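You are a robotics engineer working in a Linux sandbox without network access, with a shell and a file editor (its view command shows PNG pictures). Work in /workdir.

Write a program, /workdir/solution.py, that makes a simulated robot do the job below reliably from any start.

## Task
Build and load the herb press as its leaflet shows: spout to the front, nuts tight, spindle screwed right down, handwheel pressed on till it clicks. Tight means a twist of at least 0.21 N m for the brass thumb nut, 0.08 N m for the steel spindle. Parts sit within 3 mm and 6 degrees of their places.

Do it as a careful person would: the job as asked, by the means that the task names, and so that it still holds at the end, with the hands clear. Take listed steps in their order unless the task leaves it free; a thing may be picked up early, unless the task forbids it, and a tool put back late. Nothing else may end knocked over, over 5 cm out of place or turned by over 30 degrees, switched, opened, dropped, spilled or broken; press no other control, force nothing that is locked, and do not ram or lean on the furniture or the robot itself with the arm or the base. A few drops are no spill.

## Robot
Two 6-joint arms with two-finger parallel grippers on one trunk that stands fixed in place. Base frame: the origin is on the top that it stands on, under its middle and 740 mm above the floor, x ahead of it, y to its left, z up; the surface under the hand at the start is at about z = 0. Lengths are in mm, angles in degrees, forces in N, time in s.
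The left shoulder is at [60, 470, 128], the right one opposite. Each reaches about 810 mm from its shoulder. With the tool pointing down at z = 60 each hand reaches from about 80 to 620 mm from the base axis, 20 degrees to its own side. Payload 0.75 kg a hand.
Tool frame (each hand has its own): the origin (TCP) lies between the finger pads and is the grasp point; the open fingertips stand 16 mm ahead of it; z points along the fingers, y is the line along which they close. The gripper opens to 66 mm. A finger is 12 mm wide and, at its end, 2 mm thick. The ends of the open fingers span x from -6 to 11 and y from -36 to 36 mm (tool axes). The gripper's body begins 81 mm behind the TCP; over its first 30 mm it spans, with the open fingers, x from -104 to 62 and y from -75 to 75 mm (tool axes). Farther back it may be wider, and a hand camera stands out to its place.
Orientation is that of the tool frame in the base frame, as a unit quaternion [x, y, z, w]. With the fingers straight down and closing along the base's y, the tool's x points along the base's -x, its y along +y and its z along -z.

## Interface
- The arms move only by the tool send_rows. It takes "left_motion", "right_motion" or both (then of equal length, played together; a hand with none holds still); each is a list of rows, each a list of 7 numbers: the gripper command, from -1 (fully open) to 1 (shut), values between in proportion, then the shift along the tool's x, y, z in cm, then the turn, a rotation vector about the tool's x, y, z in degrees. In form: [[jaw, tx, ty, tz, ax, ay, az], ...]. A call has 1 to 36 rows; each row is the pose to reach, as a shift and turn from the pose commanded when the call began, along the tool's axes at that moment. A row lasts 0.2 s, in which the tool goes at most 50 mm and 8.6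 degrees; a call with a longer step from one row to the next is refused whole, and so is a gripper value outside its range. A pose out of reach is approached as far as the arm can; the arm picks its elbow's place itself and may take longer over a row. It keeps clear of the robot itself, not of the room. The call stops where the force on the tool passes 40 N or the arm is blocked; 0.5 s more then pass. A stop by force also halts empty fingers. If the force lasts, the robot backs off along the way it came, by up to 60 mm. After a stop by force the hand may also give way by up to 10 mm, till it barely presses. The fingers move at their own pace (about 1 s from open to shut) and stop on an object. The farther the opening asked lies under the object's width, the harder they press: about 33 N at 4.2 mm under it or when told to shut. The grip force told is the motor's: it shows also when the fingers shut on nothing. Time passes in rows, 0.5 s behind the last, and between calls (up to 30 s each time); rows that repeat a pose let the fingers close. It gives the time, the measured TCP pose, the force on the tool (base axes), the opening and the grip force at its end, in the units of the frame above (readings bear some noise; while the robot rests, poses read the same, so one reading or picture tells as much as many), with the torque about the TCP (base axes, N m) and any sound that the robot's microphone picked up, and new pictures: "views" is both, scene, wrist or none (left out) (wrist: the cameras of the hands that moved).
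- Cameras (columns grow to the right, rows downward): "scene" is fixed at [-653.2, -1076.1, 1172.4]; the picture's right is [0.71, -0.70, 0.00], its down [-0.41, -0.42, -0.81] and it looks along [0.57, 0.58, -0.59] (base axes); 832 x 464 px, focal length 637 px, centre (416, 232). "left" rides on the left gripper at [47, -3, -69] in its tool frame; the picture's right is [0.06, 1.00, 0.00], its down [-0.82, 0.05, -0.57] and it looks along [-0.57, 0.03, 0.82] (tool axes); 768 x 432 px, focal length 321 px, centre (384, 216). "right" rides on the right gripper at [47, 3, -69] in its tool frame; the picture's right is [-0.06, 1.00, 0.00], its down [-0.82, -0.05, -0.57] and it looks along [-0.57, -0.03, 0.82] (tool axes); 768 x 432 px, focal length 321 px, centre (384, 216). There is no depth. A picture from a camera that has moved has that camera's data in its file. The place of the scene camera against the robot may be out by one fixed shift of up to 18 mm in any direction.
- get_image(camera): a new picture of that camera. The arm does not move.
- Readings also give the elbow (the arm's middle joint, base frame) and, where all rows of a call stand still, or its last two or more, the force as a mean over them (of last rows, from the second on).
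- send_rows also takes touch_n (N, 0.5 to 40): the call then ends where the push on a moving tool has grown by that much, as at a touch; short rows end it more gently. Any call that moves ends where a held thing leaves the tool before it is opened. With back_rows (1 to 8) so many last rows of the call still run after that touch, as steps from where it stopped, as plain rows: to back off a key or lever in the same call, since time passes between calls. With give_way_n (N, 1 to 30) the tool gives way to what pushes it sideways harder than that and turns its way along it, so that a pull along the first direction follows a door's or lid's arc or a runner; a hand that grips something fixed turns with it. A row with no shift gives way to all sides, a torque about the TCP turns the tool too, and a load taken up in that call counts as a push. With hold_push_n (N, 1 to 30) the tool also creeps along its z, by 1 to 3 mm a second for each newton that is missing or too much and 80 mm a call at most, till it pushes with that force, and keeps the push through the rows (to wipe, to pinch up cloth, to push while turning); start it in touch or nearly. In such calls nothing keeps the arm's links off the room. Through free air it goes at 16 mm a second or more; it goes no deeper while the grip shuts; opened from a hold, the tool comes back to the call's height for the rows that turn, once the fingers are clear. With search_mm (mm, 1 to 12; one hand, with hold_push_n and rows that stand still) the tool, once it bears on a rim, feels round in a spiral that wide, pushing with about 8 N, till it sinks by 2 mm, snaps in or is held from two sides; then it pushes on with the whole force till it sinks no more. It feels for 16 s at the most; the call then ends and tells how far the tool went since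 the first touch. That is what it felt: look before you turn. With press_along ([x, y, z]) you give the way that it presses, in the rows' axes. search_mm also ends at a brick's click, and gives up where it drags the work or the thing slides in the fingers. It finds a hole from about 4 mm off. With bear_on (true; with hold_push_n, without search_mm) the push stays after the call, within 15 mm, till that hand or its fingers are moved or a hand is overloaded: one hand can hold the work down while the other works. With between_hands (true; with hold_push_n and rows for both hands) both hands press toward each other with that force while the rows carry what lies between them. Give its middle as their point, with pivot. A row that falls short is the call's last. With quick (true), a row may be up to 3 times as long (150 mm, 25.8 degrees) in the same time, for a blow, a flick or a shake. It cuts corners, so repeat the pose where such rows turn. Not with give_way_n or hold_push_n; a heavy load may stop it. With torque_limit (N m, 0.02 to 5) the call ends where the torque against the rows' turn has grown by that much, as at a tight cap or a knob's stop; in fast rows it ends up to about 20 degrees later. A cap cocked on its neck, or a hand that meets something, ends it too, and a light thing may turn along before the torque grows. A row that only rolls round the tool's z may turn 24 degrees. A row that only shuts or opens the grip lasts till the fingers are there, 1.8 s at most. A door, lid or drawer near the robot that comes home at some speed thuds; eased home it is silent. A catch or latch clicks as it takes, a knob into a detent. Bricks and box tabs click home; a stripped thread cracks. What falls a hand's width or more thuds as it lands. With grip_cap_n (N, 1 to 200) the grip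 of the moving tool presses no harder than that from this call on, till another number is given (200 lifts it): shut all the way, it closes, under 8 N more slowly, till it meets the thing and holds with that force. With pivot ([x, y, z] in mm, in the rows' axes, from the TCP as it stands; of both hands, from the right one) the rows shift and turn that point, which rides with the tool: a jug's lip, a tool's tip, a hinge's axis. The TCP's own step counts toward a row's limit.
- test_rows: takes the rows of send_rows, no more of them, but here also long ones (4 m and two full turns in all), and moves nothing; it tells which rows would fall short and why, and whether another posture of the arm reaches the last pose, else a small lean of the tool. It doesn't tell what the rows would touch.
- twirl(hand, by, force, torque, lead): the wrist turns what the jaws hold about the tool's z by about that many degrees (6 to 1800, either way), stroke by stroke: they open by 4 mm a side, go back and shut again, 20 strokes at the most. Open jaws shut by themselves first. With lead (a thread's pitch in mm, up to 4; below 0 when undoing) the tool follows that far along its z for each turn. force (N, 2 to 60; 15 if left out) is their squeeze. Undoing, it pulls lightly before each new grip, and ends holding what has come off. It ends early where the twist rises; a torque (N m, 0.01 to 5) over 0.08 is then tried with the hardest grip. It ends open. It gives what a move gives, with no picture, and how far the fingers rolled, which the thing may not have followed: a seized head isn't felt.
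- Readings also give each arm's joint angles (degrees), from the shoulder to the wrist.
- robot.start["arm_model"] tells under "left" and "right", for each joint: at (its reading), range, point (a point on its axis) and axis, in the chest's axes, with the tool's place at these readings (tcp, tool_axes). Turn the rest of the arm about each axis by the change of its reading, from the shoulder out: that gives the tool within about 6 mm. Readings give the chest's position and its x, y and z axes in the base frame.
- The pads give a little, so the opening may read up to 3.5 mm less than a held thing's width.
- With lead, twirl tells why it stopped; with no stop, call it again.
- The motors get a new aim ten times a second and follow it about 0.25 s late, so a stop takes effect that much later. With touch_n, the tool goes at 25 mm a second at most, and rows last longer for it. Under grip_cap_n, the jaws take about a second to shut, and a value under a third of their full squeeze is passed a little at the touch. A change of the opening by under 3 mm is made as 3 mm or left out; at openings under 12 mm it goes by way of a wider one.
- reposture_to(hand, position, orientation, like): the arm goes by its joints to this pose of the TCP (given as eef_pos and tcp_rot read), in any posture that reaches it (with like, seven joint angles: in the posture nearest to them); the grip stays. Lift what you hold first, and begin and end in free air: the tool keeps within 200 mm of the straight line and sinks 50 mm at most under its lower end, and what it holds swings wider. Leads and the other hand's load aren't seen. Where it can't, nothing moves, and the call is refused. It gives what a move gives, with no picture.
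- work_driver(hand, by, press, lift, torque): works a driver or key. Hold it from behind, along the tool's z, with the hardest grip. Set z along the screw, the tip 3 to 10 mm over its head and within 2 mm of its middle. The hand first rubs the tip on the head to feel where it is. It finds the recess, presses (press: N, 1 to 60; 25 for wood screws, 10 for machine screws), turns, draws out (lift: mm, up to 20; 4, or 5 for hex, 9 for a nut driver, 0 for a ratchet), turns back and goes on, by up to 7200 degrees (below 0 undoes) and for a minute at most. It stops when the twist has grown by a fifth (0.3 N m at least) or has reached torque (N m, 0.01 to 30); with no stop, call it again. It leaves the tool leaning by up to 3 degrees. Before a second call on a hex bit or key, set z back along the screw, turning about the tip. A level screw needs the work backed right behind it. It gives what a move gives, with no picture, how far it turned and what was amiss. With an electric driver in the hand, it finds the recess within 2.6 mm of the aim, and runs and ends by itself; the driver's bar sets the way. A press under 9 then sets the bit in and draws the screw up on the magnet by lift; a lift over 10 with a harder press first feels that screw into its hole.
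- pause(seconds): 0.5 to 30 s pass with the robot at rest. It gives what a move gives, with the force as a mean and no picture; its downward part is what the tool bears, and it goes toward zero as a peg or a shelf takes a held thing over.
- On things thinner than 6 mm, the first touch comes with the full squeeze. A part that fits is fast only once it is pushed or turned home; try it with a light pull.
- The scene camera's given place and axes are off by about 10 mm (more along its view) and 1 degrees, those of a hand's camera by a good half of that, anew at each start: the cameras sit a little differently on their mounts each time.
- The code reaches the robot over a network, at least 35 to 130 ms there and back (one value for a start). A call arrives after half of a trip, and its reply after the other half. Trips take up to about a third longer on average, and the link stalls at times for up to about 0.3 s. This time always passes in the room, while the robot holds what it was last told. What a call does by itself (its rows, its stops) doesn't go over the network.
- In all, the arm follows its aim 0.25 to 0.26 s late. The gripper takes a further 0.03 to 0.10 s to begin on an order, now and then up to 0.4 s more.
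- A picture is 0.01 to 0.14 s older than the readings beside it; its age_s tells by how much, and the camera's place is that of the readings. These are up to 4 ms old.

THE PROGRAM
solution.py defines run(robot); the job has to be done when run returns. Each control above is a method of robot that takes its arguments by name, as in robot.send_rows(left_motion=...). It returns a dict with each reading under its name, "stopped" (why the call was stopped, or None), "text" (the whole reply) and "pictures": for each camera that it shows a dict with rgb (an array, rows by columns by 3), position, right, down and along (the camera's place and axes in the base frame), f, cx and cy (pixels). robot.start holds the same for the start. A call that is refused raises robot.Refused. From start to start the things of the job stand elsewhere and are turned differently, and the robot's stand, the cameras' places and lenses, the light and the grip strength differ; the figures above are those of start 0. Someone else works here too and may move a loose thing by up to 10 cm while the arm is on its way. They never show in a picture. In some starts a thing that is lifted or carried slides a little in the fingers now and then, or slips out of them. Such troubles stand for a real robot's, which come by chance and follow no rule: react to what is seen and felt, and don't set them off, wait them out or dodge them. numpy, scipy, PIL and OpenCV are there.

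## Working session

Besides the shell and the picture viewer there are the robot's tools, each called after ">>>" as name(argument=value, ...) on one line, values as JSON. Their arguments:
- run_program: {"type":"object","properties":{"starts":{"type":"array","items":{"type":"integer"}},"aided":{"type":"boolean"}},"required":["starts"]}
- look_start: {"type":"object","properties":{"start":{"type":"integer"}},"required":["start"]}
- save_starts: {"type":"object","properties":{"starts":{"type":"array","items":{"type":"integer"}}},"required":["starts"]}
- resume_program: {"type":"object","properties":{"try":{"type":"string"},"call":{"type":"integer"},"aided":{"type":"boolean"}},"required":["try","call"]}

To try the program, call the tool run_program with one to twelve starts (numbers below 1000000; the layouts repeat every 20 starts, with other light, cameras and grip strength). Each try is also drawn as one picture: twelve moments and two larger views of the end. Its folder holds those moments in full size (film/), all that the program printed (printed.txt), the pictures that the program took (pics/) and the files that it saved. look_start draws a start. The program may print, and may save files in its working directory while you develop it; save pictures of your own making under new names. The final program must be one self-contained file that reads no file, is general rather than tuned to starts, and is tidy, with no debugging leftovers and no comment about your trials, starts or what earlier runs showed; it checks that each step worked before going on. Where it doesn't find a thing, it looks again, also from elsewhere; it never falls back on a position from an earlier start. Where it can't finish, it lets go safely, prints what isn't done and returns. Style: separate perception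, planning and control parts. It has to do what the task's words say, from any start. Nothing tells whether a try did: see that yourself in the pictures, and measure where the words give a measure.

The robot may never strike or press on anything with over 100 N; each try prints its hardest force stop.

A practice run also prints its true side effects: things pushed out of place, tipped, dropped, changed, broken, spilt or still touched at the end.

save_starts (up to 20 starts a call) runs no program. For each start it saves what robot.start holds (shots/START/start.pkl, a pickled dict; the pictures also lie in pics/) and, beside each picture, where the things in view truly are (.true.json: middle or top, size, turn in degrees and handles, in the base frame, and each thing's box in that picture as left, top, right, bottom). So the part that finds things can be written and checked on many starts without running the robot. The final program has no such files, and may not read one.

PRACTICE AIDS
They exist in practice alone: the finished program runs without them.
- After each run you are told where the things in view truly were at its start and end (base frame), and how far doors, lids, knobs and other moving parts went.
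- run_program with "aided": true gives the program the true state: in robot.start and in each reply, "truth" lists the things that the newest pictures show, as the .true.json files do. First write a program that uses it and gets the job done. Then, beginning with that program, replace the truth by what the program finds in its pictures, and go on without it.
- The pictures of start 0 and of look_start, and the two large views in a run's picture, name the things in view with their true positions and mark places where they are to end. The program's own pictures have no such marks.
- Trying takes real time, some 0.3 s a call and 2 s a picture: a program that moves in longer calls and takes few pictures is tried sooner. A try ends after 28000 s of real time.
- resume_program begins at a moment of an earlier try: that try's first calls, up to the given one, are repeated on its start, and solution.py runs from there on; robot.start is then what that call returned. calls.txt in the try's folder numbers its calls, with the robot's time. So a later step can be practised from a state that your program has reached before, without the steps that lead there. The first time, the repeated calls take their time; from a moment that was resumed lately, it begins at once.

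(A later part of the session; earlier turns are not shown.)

View /workdir/pics/a.png

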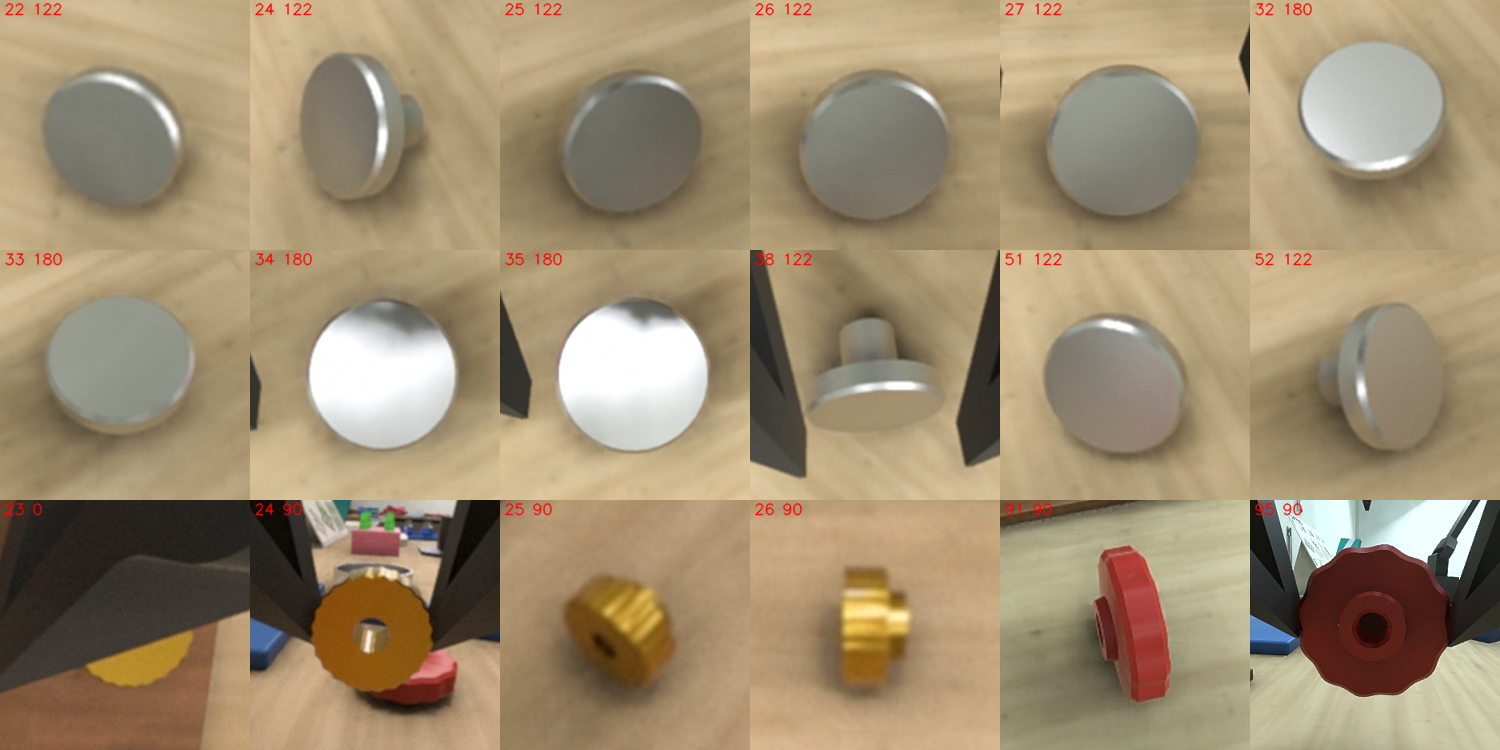

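```bash
cd /workdir && ls && wc -l src/* && ls dev && ls -d tries/* 2>/dev/null | tail -5; ls -dt */ | head
```

```text
dev
pics
runs
scenes
shots
solution.py
src
start0
tab.py
   305 src/a_geometry.py
   102 src/b1_robot_model.py
   249 src/b2_things.py
   224 src/c1_edges.py
   165 src/c2_calibration.py
   274 src/c3_finding.py
   139 src/c4_scene.py
   204 src/d_planning.py
   237 src/e_control.py
   349 src/f_skills.py
    91 src/g_job.py
  2339 total
acc.py
aims.py
basefit.py
basefit2.py
basefit3.py
basepos.py
build.py
camposes.pkl
camposes2.pkl
chk.py
core.py
crops.py
det.py
det2.py
det3.py
ed.py
fing.py
fr.py
fr2.py
fr3.py
hw.py
kfit.py
kfit2.py
kfit3.py
kin.py
lib0.py
logs.py
mfit.py
mkscenes.py
mock.py
partfit.py
plan.py
plot.py
rs.sh
sag.py
sheet.py
sm.sh
stray.py
surv.py
t1.py
t2.py
t3.py
t4.py
t5.py
t6.py
t7.py
t8.py
tr.sh
v1.py
var.py
x_collect.py
x_creep.py
x_drop.py
x_flip.py
x_log.py
x_state.py
x_survey.py
x_t.py
x_tip.py
dev/
runs/
src/
scenes/
pics/
shots/
start0/
```

```bash
cd /workdir && cat src/a_geometry.py src/b1_robot_model.py src/b2_things.py
```

```text
"""Builds and loads the herb press with two arms.

The file has five parts: geometry, models of the things, perception, planning and control;
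the job that uses them comes last. Lengths are in mm and angles in radians unless noted.
"""
import contextlib
import functools
import itertools
import math
from collections import Counter
from dataclasses import dataclass, field

import cv2
import numpy as np
from scipy import linalg, ndimage
from scipy.spatial import ConvexHull, cKDTree
from scipy.spatial.transform import Rotation

# ======================================================================================
# Geometry
# ======================================================================================

DEG = np.pi / 180
UP = np.array([0.0, 0.0, 1.0])


def unit(v):
    v = np.asarray(v, float)
    return v / (np.linalg.norm(v, axis=-1, keepdims=True) + 1e-12)


def wrap(angle):
    return (angle + np.pi) % (2 * np.pi) - np.pi


def rot_x(a):
    c, s = math.cos(a), math.sin(a)
    return np.array([[1, 0, 0], [0, c, -s], [0, s, c]])


def rot_y(a):
    c, s = math.cos(a), math.sin(a)
    return np.array([[c, 0, s], [0, 1, 0], [-s, 0, c]])


def rot_z(a):
    c, s = math.cos(a), math.sin(a)
    return np.array([[c, -s, 0], [s, c, 0], [0, 0, 1]])


def rot_exp(vector):
    return Rotation.from_rotvec(vector).as_matrix()


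def rot_log(matrix):
    return Rotation.from_matrix(matrix).as_rotvec()


def rot_between(a, b):
    """The shortest turn that takes direction a to direction b."""
    a, b = unit(a), unit(b)
    axis = np.cross(a, b)
    return rot_exp(unit(axis) * np.arctan2(np.linalg.norm(axis), a @ b))


def frame(position=(0, 0, 0), rotation=None):
    pose = np.eye(4)
    pose[:3, 3] = position
    if rotation is not None:
        pose[:3, :3] = rotation
    return pose


def inverse(pose):
    return frame(-pose[:3, :3].T @ pose[:3, 3], pose[:3, :3].T)


def carry(pose, points):
    return np.asarray(points, float) @ pose[:3, :3].T + pose[:3, 3]


def motion(twist, pivot):
    """The rigid motion that turns by twist[3:] about the pivot and shifts by twist[:3]."""
    turn = rot_exp(twist[3:])
    return frame(pivot - turn @ pivot + twist[:3], turn)


def twist_between(start, end):
    """Shift and turn, in the outer frame's axes, that lead from one pose to another."""
    return np.r_[end[:3, 3] - start[:3, 3], rot_log(end[:3, :3] @ start[:3, :3].T)]


def displaced(pose, twist):
    return motion(np.asarray(twist, float), pose[:3, 3]) @ pose


def shifted(pose, shift):
    return frame(shift) @ pose


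def tilt_of(pose):
    """The angle between a pose's z axis and the vertical."""
    return np.arccos(np.clip(pose[2, 2], -1, 1))


def plumb(pose):
    """Whether a pose's z axis points nearly straight up or down."""
    return abs(pose[2, 2]) > 0.95


def yaw_of(pose):
    return np.arctan2(pose[1, 0], pose[0, 0])


def spread(shift, turn):
    """A pose covariance from standard deviations: mm and degrees, one or three of each."""
    return np.diag(np.r_[np.broadcast_to(shift, 3), np.broadcast_to(turn, 3) * DEG] ** 2)


def stations(low, high, step):
    """Evenly spaced values from low to high, no more than a step apart."""
    return np.linspace(low, high, int(np.ceil((high - low) / step)) + 1)


class Tube:
    """An upright solid or hollow cylinder."""

    def __init__(self, radius, z0, z1, bore=0.0, at=(0, 0)):
        self.radius, self.bore, self.z0, self.z1 = radius, bore, z0, z1
        self.at = np.array(at, float)

    def crossed(self, eye, rays, far, grow):
        """Which of the segments from eye to eye + far * ray run through the solid."""
        dz = np.where(np.abs(rays[:, 2]) < 1e-9, 1e-9, rays[:, 2])
        ta, tb = (self.z0 - grow - eye[2]) / dz, (self.z1 + grow - eye[2]) / dz
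        t0, t1 = np.maximum(np.minimum(ta, tb), 0), np.minimum(np.maximum(ta, tb), far)
        origin = eye[:2] - self.at
        a = rays[:, 0] ** 2 + rays[:, 1] ** 2 + 1e-12
        b = rays[:, :2] @ origin

        def squared(t):
            return a * t * t + 2 * b * t + origin @ origin

        nearest = squared(np.clip(-b / a, t0, t1))
        farthest = np.maximum(squared(t0), squared(t1))
        inner = max(self.bore - grow, 0) if self.bore else 0
        return (t1 > t0) & (nearest < (self.radius + grow) ** 2) & (farthest > inner ** 2)

    def distance(self, points):
        radial = np.hypot(points[:, 0] - self.at[0], points[:, 1] - self.at[1])
        across = radial - self.radius
        if self.bore:
            across = np.maximum(across, self.bore - radial)
        along = np.maximum(self.z0 - points[:, 2], points[:, 2] - self.z1)
        outside = np.hypot(np.maximum(across, 0), np.maximum(along, 0))
        return outside + np.minimum(np.maximum(across, along), 0)

    def surface(self, step):
        """Points on the wall and on the top."""
        circles = [(self.radius, z) for z in stations(self.z0, self.z1, step)]
        circles += [(r, self.z1) for r in stations(self.bore, self.radius, step)[:-1]]
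        return np.array([(*self.at + r * np.array([math.cos(a), math.sin(a)]), z) for r, z in circles
                         for a in stations(0, 2 * np.pi, min(step / (r + 1e-3), 1.1))[1:]])


class Hull:
    """The convex hull of some corners."""

    def __init__(self, corners):
        self.corners = np.array(corners, float)
        self.planes = np.unique(ConvexHull(self.corners).equations.round(6), axis=0)

    def crossed(self, eye, rays, far, grow):
        height = self.planes[:, :3] @ eye + self.planes[:, 3] - grow
        slope = rays @ self.planes[:, :3].T
        slope = np.where(np.abs(slope) < 1e-9, 1e-9, slope)
        t = -height / slope
        enter = np.where(slope < 0, t, 0).max(axis=1)
        leave = np.where(slope > 0, t, np.inf).min(axis=1)
        return np.minimum(leave, far) > np.maximum(enter, 0)

    def distance(self, points):
        return (points @ self.planes[:, :3].T + self.planes[:, 3]).max(axis=1)

    def surface(self, step):
        """The corners, and points on those faces that are square to the axes."""
        axes = [stations(low, high, step) for low, high in zip(self.corners.min(axis=0), self.corners.max(axis=0))]
        points = np.array(list(itertools.product(*axes)))
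        return np.vstack([self.corners, points[np.abs(self.distance(points)) < 0.01]])


def block(xs, ys, zs):
    return Hull(list(itertools.product(xs, ys, zs)))


class Shape:
    """A rigid thing: solids that hide and obstruct, and the edges that a camera can see.

    spacing is that of the samples along its edges. tint is the direction in colour space in which
    the thing differs from what lies behind its straight edges; without one, any change of colour counts.
    ripple tells how far the true outline strays from the modelled one. A soft thing shows only its silhouette.
    """

    def __init__(self, spacing=1.5, tint=(0, 0, 0), ripple=0.0, soft=False):
        self.spacing, self.tint, self.ripple, self.soft = spacing, unit(tint), ripple, soft
        self.solids, self.barrels = [], []
        self.points, self.tangents = np.zeros((0, 3)), np.zeros((0, 3))
        self.straight = np.zeros(0, bool)

    def _add(self, points, tangents, straight):
        self.points = np.vstack([self.points, points])
        self.tangents = np.vstack([self.tangents, np.broadcast_to(tangents, points.shape)])
        self.straight = np.r_[self.straight, np.full(len(points), straight)]
        return self

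    def _fractions(self, length):
        count = max(int(round(length) / self.spacing), 3)
        return (np.arange(count) + 0.5) / count

    def solid(self, *solids):
        self.solids += solids
        return self

    def ring(self, radius, z, at=(0, 0)):
        angles = 2 * np.pi * self._fractions(max(2 * np.pi * round(radius), 12 * self.spacing))
        c, s = np.cos(angles), np.sin(angles)
        points = np.c_[at[0] + radius * c, at[1] + radius * s, np.full(len(c), z)]
        return self._add(points, np.c_[-s, c, 0 * c], False)

    def line(self, a, b):
        a, b = np.array(a, float), np.array(b, float)
        return self._add(a + np.outer(self._fractions(np.linalg.norm(b - a)), b - a), unit(b - a), True)

    def barrel(self, radius, a, b):
        """The two side lines of a cylinder from a to b, which depend on the viewpoint."""
        a, b = np.array(a, float), np.array(b, float)
        self.barrels.append((radius, a + np.outer(self._fractions(np.linalg.norm(b - a)), b - a), unit(b - a)))
        return self

    def drum(self, radius, z0, z1, bore=0.0):
        """An upright cylinder with its rims and side lines."""
        self.solid(Tube(radius, z0, z1, bore)).ring(radius, z1).ring(radius, z0).barrel(radius, z0 * UP, z1 * UP)
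        return self.ring(bore, z1) if bore else self

    def slab(self, xs, ys, zs):
        """A box with its twelve edges."""
        self.solid(block(xs, ys, zs))
        for a, b in itertools.combinations(itertools.product(xs, ys, zs), 2):
            if sum(p != q for p, q in zip(a, b)) == 1:
                self.line(a, b)
        return self

    def cloud(self):
        return np.vstack([solid.surface(6.0) for solid in self.solids])

    def corners(self):
        return self.cloud[ConvexHull(self.cloud).vertices]

    def edges(self, eye):
        """Edge points, their tangents and which lie on straight edges, as seen from eye in the shape's frame."""
        points, tangents = [self.points], [self.tangents]
        for radius, spine, axis in self.barrels:
            toward = eye - spine[0]
            toward = toward - axis * (toward @ axis)
            lean = min(radius / (np.linalg.norm(toward) + 1e-9), 0.99)
            for side in (-1, 1):
                normal = lean * unit(toward) + side * np.sqrt(1 - lean ** 2) * np.cross(axis, unit(toward))
                points.append(spine + radius * normal)
                tangents.append(np.broadcast_to(axis, spine.shape))
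        points = np.vstack(points)
        return points, np.vstack(tangents), np.r_[self.straight, np.ones(len(points) - len(self.points), bool)]


@dataclass
class Body:
    """A shape at a pose."""
    shape: Shape
    pose: np.ndarray = field(default_factory=frame)

    @property
    def cloud(self):
        return carry(self.pose, self.shape.cloud)

    @property
    def bounds(self):
        corners = carry(self.pose, self.shape.corners)
        return corners.min(axis=0), corners.max(axis=0)

    def moved(self, by):
        return Body(self.shape, by @ self.pose)

    def crossed(self, eye, rays, far, grow=0.0):
        eye, rays = carry(inverse(self.pose), eye), rays @ self.pose[:3, :3]
        hit = np.zeros(len(rays), bool)
        for solid in self.shape.solids:
            hit |= solid.crossed(eye, rays, far, grow)
        return hit

    def distance(self, points):
        points = carry(inverse(self.pose), points)
        return np.min([solid.distance(points) for solid in self.shape.solids], axis=0)


# ======================================================================================
# Models: the robot
# ======================================================================================

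FULL_GAP = 66.0
FINGERTIP = 16.0
FINGERTIPS = np.array([0, 0, FINGERTIP - 4])
FINGERS_DOWN = np.diag([-1.0, 1.0, -1.0])


def camera_mount(side):
    """The nominal pose of a hand's camera in its tool frame."""
    sign = 1 if side == "left" else -1
    along = unit([-0.5735, sign * 0.0345, 0.8185])
    down = unit(np.cross(along, [sign * 0.06, 0.9982, 0]))
    return frame([47.8, -sign * 2.8, -68.1], np.c_[np.cross(down, along), down, along])


def finger_solids(gap):
    solids = []
    for side in (-1, 1):
        tip = [(x, y, FINGERTIP) for x in (-1.5, 8.4) for y in (0, 1.85)]
        knuckle = [(x, y, -35) for x in (-20.2, 18.5) for y in (5.2, 24.4)]
        heel = [(x, y, -52) for x in (-28, 28) for y in (3, 30)]
        root = [(x, y, -81) for x in (-22, 22) for y in (3, 30)]
        for corners in (tip + knuckle, knuckle + heel + root):
            solids.append(Hull([(x, side * (gap / 2 + y), z) for x, y, z in corners]))
    return solids


@functools.lru_cache(maxsize=200)
def finger_shape(gap):
    """The fingers at an opening, with the edges that the hand's own camera sees."""
    shape = Shape(1.0, (-1, -1, -1)).solid(*finger_solids(gap))
    for side in (-1, 1):
        inner, outer = side * gap / 2, side * (gap / 2 + 1.85)
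        shape.line((-2.1, inner + side * 0.16, 14.5), (-19.6, inner + side * 5.08, -33.5))
        shape.line((0.0, inner, FINGERTIP), (6.9, inner, FINGERTIP))
        shape.line((8.7, outer + side * 0.68, 14.5), (15.5, outer + side * 15.75, -19.7))
    return shape


# The gripper behind its fingers, in the tool frame: rail, camera, the housing opposite it, and wrist.
PALM = Shape().solid(block((-26, 26), (-75, 75), (-118, -81)), block((36, 64), (-16, 16), (-92, -62)),
                     block((-106, -30), (-24, 24), (-158, -100)), block((-34, 40), (-34, 34), (-230, -81)))

# The robot's fixed parts: the post between the arms, and the foot of each arm.
ROBOT_BODIES = [Body(Shape().solid(Tube(24, 0, 620)), frame(rotation=rot_y(-12 * DEG))),
                Body(Shape().solid(Tube(48, 0, 45), Tube(70, 0, 165, at=(60, 470)), Tube(70, 0, 165, at=(60, -470))))]


class Linkage:
    """The kinematics of one arm: waist, shoulder, elbow and a wrist whose three axes meet."""

    UPPER_ARM, CRANK, FOREARM, HAND, REACH = 305.85, 11.227 * DEG, 300.0, 199.8, 599.0
    LOW = np.array([-76, -90, 0, -120, 9, -172]) * DEG
    HIGH = np.array([76, 68, 165, 120, 124, 172]) * DEG

    def __init__(self, shoulder):
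        self.shoulder = np.array(shoulder, float)

    def chain(self, q):
        """The tool's pose, and a point on and the direction of each joint's axis."""
        waist = rot_z(q[0])
        elbow = self.shoulder + self.UPPER_ARM * waist @ rot_y(q[1] + self.CRANK)[:, 2]
        forearm = waist @ rot_y(q[1] + q[2])
        wrist = elbow + self.FOREARM * forearm[:, 2]
        rolled = forearm @ rot_z(q[3])
        tool = rolled @ rot_y(q[4]) @ rot_z(q[5])
        points = np.array([self.shoulder, self.shoulder, elbow, wrist, wrist, wrist])
        axes = np.array([UP, waist[:, 1], waist[:, 1], forearm[:, 2], rolled[:, 1], tool[:, 2]])
        return frame(wrist + self.HAND * tool[:, 2], tool), points, axes

    def forward(self, q):
        return self.chain(q)[0]

    def jacobian(self, q, point=None):
        """The twist at a point (the TCP if none is given) that each joint causes."""
        pose, points, axes = self.chain(q)
        return np.vstack([np.cross(axes, (pose[:3, 3] if point is None else point) - points).T, axes.T])

    def solve(self, pose):
        """The joint angles for a tool pose, elbow up; beyond reach the arm is stretched out."""
        wrist = self.wrist(pose) - self.shoulder
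        upper, fore = self.UPPER_ARM, self.FOREARM
        bend = math.acos(min(max((wrist @ wrist - upper ** 2 - fore ** 2) / (2 * upper * fore), -1), 1))
        waist = math.atan2(wrist[1], wrist[0])
        lean = (math.atan2(math.hypot(wrist[0], wrist[1]), wrist[2])
                - math.atan2(fore * math.sin(bend), upper + fore * math.cos(bend)))
        rest = (rot_z(waist) @ rot_y(lean + bend)).T @ pose[:3, :3]
        return np.array([waist, lean - self.CRANK, bend + self.CRANK, math.atan2(rest[1, 2], rest[0, 2]),
                         math.acos(min(max(rest[2, 2], -1), 1)), math.atan2(rest[2, 1], -rest[2, 0])])

    def wrist(self, pose):
        return pose[:3, 3] - self.HAND * pose[:3, 2]

    def leant(self, pose, pivot):
        """The pose, leant about a point as little as it takes for the wrist to be within reach."""
        home, back = self.shoulder - pivot, self.wrist(pose) - pivot
        most = (home @ home + back @ back - self.REACH ** 2) / (2 * np.linalg.norm(home) * np.linalg.norm(back))
        excess = np.arccos(np.clip(unit(home) @ unit(back), -1, 1)) - np.arccos(np.clip(most, -1, 1))
        return pose if excess <= 0 else motion(np.r_[0, 0, 0, excess * unit(np.cross(back, home))], pivot) @ pose
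# ======================================================================================
# Models: the press and its parts (each with its origin at the middle of its underside)
# ======================================================================================

PLATE_TOP, BOARD_TOP, PEDESTAL_TOP = 14.0, 10.0, 22.0
ROD_Y, ROD_TOP = 72.0, 142.5
BLUE = (-1, 0, 1)


def base_shapes():
    """The blue plate with its lugs, and the rods, pins and bolts on it."""
    plate, fittings = Shape(2.5, BLUE).slab((-57.2, 57.2), (-94, 94), (3.5, PLATE_TOP - 1)), Shape()
    for side in (-1, 1):
        plate.solid(block((-11.7, 11.7), (side * 94, side * 115.3), (0, 4.8)))
        for z in (1, 4.8):
            plate.line((-11.7, side * 115.3, z), (11.7, side * 115.3, z))
            for x in (-11.7, 11.7):
                plate.line((x, side * 115.3, z), (x, side * 95, z))
        rod = (0, side * ROD_Y)
        fittings.solid(Tube(3.76, PLATE_TOP, ROD_TOP - 1, at=rod)).barrel(3.76, (*rod, 15), (*rod, 138))
        fittings.ring(3.06, ROD_TOP, rod).ring(4.6, 7.6, (0, side * 105.7))
        for pin in ((-37.76, side * 37.76), (37.76, side * 37.76)):
            fittings.solid(Tube(3, 13, 20, at=pin)).ring(3, 13, pin).barrel(3, (*pin, 13), (*pin, 18))
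    return plate, fittings


BASE_SHAPES = base_shapes()


def pan_shape():
    spout = Hull([(x, 4.6 * math.cos(a), 11 + 4.6 * math.sin(a)) for x in (-72, -49) for a in np.arange(8) * np.pi / 4])
    shape = Shape(2.0, BLUE).solid(Tube(48.9, 0, 19.5, 46), Tube(48, 0, 5), Tube(2.5, 0, 8.7), spout)
    return shape.ring(48.9, 19.5).ring(46, 19.5).ring(44.6, 5).ring(2.8, 9).barrel(4.6, (-70, 0, 11), (-52, 0, 11))


def sieve_shape():
    return Shape().drum(29.94, 0, 10, 27.2).solid(Tube(29, 0, 4.8, 4.47)).ring(4.47, 4.8).ring(26.2, 4.8)


def cylinder_shape():
    shape = Shape().solid(Tube(25.4, 0, 57, 23.3), Tube(25.4, 57, 60, 24.7)).barrel(25.4, (0, 0, 2), (0, 0, 58))
    return shape.ring(25.35, 60).ring(23.3, 57).ring(23.3, 0).ring(25.4, 0.5)


def bag_shape():
    return Shape(ripple=0.2, soft=True).drum(21.4, 4.5, 15.2).solid(Tube(17, 0, 19.5))


def divider_shape():
    return Shape().solid(Tube(22, 1.45, 5.3)).ring(22, 5.3).ring(22, 1.45)


def ram_shape():
    shape = Shape().solid(Tube(22.33, 0, 8.5), Tube(9.08, 0, 29.2))
    return shape.ring(22.33, 8.5).ring(9.08, 8.5).ring(7.95, 30).barrel(9.08, (0, 0, 10), (0, 0, 29))


def pillar_shape():
    shape = Shape().solid(Tube(8.84, 0, 97.5, 5.7))
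    return shape.ring(8.84, 97.5).ring(5.7, 98).ring(8.84, 0.5).barrel(8.84, (0, 0, 1), (0, 0, 97))


def beam_shape():
    shape = Shape(2.0).slab((-13.9, 13.9), (-87.9, 87.9), (1, 18))
    return shape.ring(6.42, 18).ring(4.77, 18, (0, ROD_Y)).ring(4.77, 18, (0, -ROD_Y))


def nut_shape():
    shape = Shape(1.0, ripple=0.15).drum(13.6, 5.5, 14.6, 3.66).solid(Tube(8, 0, 6, 3.66))
    return shape.ring(8, 0).ring(3.66, 0)


def spindle_shape():
    shape = Shape(1.0).drum(12.72, 51, 64.1).solid(Tube(4.86, 60, 73.8), Tube(5.7, 25, 52), Tube(4.7, 0.5, 30))
    shape.barrel(4.86, (0, 0, 65), (0, 0, 74)).barrel(5.7, (0, 0, 28), (0, 0, 47)).barrel(4.7, (0, 0, 3), (0, 0, 22))
    return shape.ring(3.9, 74.6)


def handwheel_shape():
    shape = Shape(ripple=0.55).drum(27.2, 6.7, 15.6).solid(Tube(26.1, 6.7, 17.6), Tube(10.8, 0, 7, 4.8))
    return shape.ring(26.1, 17.6).ring(10.8, 0).ring(4.8, 0)


@dataclass
class Grasp:
    """A pose of the tool in a part's frame; pinch is the point between the pads there."""
    pose: np.ndarray
    pinch: np.ndarray
    width: float
    lean: float


def grasps(top, depth, width, leans=(0, 8, 16, 25, 35, 45), off=0.0, turns=(0,), pad=3.4):
    """Grasps from above that reach depth below the top of two faces, leaning about the closing line."""
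    found = []
    for turn, lean, flip in itertools.product(turns, sorted({*leans, *np.negative(leans)}), (0, np.pi)[:1 + (off > 0)]):
        pinch = rot_z(turn * DEG) @ [0, off, top - depth / 2]
        axes = rot_z(turn * DEG + flip) @ rot_y(-lean * DEG) @ FINGERS_DOWN
        found.append(Grasp(frame(pinch - axes @ [pad, 0, FINGERTIP - depth / 2], axes), pinch, width, lean * DEG))
    return found


def twins(count, height=None):
    """The motions that lay a part onto itself: turns about its axis, and end over end if its height is given."""
    turns = [frame(rotation=rot_z(2 * np.pi * k / count)) for k in range(count)]
    return turns + [frame((0, 0, height), rot_y(np.pi)) @ turn for turn in turns if height]


@dataclass(eq=False)
class Kind:
    """What is known of a sort of part.

    face is the height of the surface that shows best from above and tone the range of its colour,
    side_tone that when it lies on its side. level is what the part is laid out on, and tilts, in
    degrees, are its other ways of meeting the table. seat is how deep it may stand in a hole or over
    a peg. The outline of some flat parts doesn't tell how they tilt.
    """
    name: str
    shape: Shape
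    radius: float
    height: float
    face: float
    tone: tuple
    twins: list
    grasps: list
    level: float = 0.0
    tilts: tuple = ()
    seat: float = 10.0
    tilt_shows: bool = True
    side_tone: tuple = None

    def tone_at(self, pose):
        return self.side_tone if self.side_tone and abs(pose[2, 2]) < 0.7 else self.tone

    @property
    def tipped(self):
        """The poses in which the part touches the table when it isn't upright."""
        turns = [frame(rotation=rot_y(tilt * DEG)) for tilt in self.tilts]
        return [shifted(turn, -Body(self.shape, turn).bounds[0][2] * UP) for turn in turns]

    @property
    def round(self):
        return len(self.twins) > 4

    @property
    def rests(self):
        """The poses, but for place and heading, in which the part may be found."""
        levels = {0.0, BOARD_TOP, self.level}
        return [frame(z * UP) for z in levels] + [shifted(rest, z * UP) for rest in self.tipped for z in (0, BOARD_TOP)]

    @property
    def span(self):
        """The distance from its middle to its farthest point."""
        return np.linalg.norm(self.shape.corners - [0, 0, self.height / 2], axis=1).max()


# Ranges of redness, blueness and brightness, as logarithms against the table's wood.
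WOOD = (-0.04, 0.04), (-0.06, 0.06), (-0.4, 0.4)
SHADED_WOOD = (-0.05, 0.04), (-0.07, 0.07), (-1.5, -0.4)
DARK_WOOD = (0.09, 0.22), (-0.14, 0.02), (-1.1, -0.4)
STEEL = (-0.2, -0.1), (0.12, 0.32), (-0.55, 0.6)
WHITE = (-0.2, -0.07), (0.14, 0.34), (0.1, 0.7)
BLACK = (-0.2, 0.0), (0.0, 0.32), (-2.5, -0.7)
YELLOW = (0.0, 0.2), (-1.15, -0.6), (-0.9, 0.5)
BROWN = (0.14, 0.27), (-0.45, -0.26), (-1.2, -0.45)
DEEP_BLUE = (-0.75, -0.38), (0.48, 0.8), (-0.9, 0.2)
RED = (0.6, 1.2), (0.03, 0.28), (-1.4, -0.2)

SLIGHT_LEANS = (0, 8, 16, 25)
PAN = Kind("drip pan", pan_shape(), 49, 20, 14, STEEL, twins(1),
           grasps(19.5, 11, 3, (0, 10, 20, 30), 47.5, range(120, 421, 12)))
SIEVE = Kind("sieve", sieve_shape(), 30, 10, 8, YELLOW, twins(24),
             grasps(10, 7, 60, SLIGHT_LEANS) + grasps(8.5, 4, 60, (45,)) + grasps(5.5, 4, 60, (135,)),
             PEDESTAL_TOP, (90, 180))
CYLINDER = Kind("cylinder", cylinder_shape(), 25.5, 60, 59, SHADED_WOOD, twins(24),
                grasps(60, 20, 51, (*SLIGHT_LEANS, 35, 45, 55)) + grasps(42, 24, 51, (90,)), 0, (90,), side_tone=STEEL)
BAG = Kind("herb bag", bag_shape(), 22, 20, 19, BROWN, twins(24, 20), grasps(19, 11, 43), 0, (90,), tilt_shows=False)
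DIVIDER = Kind("divider", divider_shape(), 22, 6, 5.3, WHITE, twins(24, 6), grasps(6, 4.2, 44, (0, 8, 16)),
               PEDESTAL_TOP, tilt_shows=False)
RAM = Kind("ram", ram_shape(), 22.5, 30, 8.5, STEEL, twins(24), grasps(30, 15, 18) + grasps(9, 10, 45, (90, 135)),
           0, (45, 90, 122, 180))
PILLAR = Kind("pillar", pillar_shape(), 9, 98, 95, BLACK, twins(24, 98),
              grasps(98, 24, 18) + grasps(92, 9, 18, (45, 55)) + grasps(55, 12, 18, (90,)), BOARD_TOP, (90,), 27)
BEAM = Kind("crossbeam", beam_shape(), 88, 18, 17, DEEP_BLUE, twins(2, 18), grasps(18, 14, 28, SLIGHT_LEANS, turns=(90,)))
NUT = Kind("thumb nut", nut_shape(), 14, 15, 14, YELLOW, twins(24),
           grasps(15, 9.5, 28, (3, *SLIGHT_LEANS), pad=0) + grasps(10, 5, 28, (45, 90, 135)),
           BOARD_TOP, (90, 180), tilt_shows=False)
SPINDLE = Kind("spindle", spindle_shape(), 13, 75, 64.1, STEEL, twins(24),
               grasps(64.7, 12, 25.5, (2, 4, *SLIGHT_LEANS, 35, 45, 52, 60, 70, 81, 91, 102), pad=0), BOARD_TOP, (81,), 27)
HANDWHEEL = Kind("handwheel", handwheel_shape(), 27.5, 18, 16, RED, twins(24),
                 grasps(17, 12, 54, SLIGHT_LEANS) + grasps(13, 6, 54, (45, 90, 135)), 0, (90, 180), tilt_shows=False)
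KIT = (PAN, BEAM, CYLINDER, SIEVE, HANDWHEEL, BAG, BAG, DIVIDER, RAM, PILLAR, PILLAR, NUT, NUT, SPINDLE)


@dataclass(eq=False)
class Thing:
    """A part and where it is believed to be or, if it is lost, where it was last; misses are places where it wasn't."""
    kind: Kind
    pose: np.ndarray
    lost: bool = False
    misses: list = field(default_factory=list)

    @property
    def body(self):
        return Body(self.kind.shape, self.pose)

    @property
    def middle(self):
        return carry(self.pose, (0, 0, self.kind.height / 2))

    @property
    def top(self):
        return carry(self.pose, (0, 0, self.kind.height))


@dataclass
class Step:
    """One picture of the leaflet: a part, its place on the base, and how it gets there.

    It is centred on the part of the kind `on`, first meets anything at the height `entry`,
    and is let go at the height `release`, if that is above its place. A threaded part has
    a pitch and is to be tightened to a twist.
    """
    kind: Kind
    place: tuple
    entry: float
    on: Kind = None
    release: float = None
    pitch: float = None
    twist: float = None


CYLINDER_FLOOR, CYLINDER_TOP, RAM_TOP, BEAM_TOP = 23.0, 83.0, 99.0, 130.0
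LEAFLET = (
    Step(PAN, (0, 0, PLATE_TOP), 22),
    Step(SIEVE, (0, 0, 18), 23, PAN),
    Step(CYLINDER, (0, 0, CYLINDER_FLOOR), 28, SIEVE),
    Step(BAG, (0, 0, CYLINDER_FLOOR), CYLINDER_TOP, CYLINDER, CYLINDER_TOP - 6.5),
    Step(DIVIDER, (0, 0, CYLINDER_FLOOR + 20), CYLINDER_TOP, CYLINDER, CYLINDER_TOP - 0.8),
    Step(BAG, (0, 0, CYLINDER_FLOOR + 26), CYLINDER_TOP, CYLINDER, CYLINDER_TOP - 6.5),
    Step(RAM, (0, 0, CYLINDER_FLOOR + 46), CYLINDER_TOP, CYLINDER),
    Step(PILLAR, (0, ROD_Y, PLATE_TOP), ROD_TOP),
    Step(PILLAR, (0, -ROD_Y, PLATE_TOP), ROD_TOP),
    Step(BEAM, (0, 0, BEAM_TOP - 18), ROD_TOP),
    Step(NUT, (0, ROD_Y, BEAM_TOP), ROD_TOP, release=ROD_TOP - 5, pitch=1.25, twist=0.21),
    Step(NUT, (0, -ROD_Y, BEAM_TOP), ROD_TOP, release=ROD_TOP - 5, pitch=1.25, twist=0.21),
    Step(SPINDLE, (0, 0, RAM_TOP), BEAM_TOP, BEAM, BEAM_TOP - 22, pitch=1.75, twist=0.08),
    Step(HANDWHEEL, (0, 0, RAM_TOP + 65), RAM_TOP + SPINDLE.height, SPINDLE, RAM_TOP + 66),
)
```

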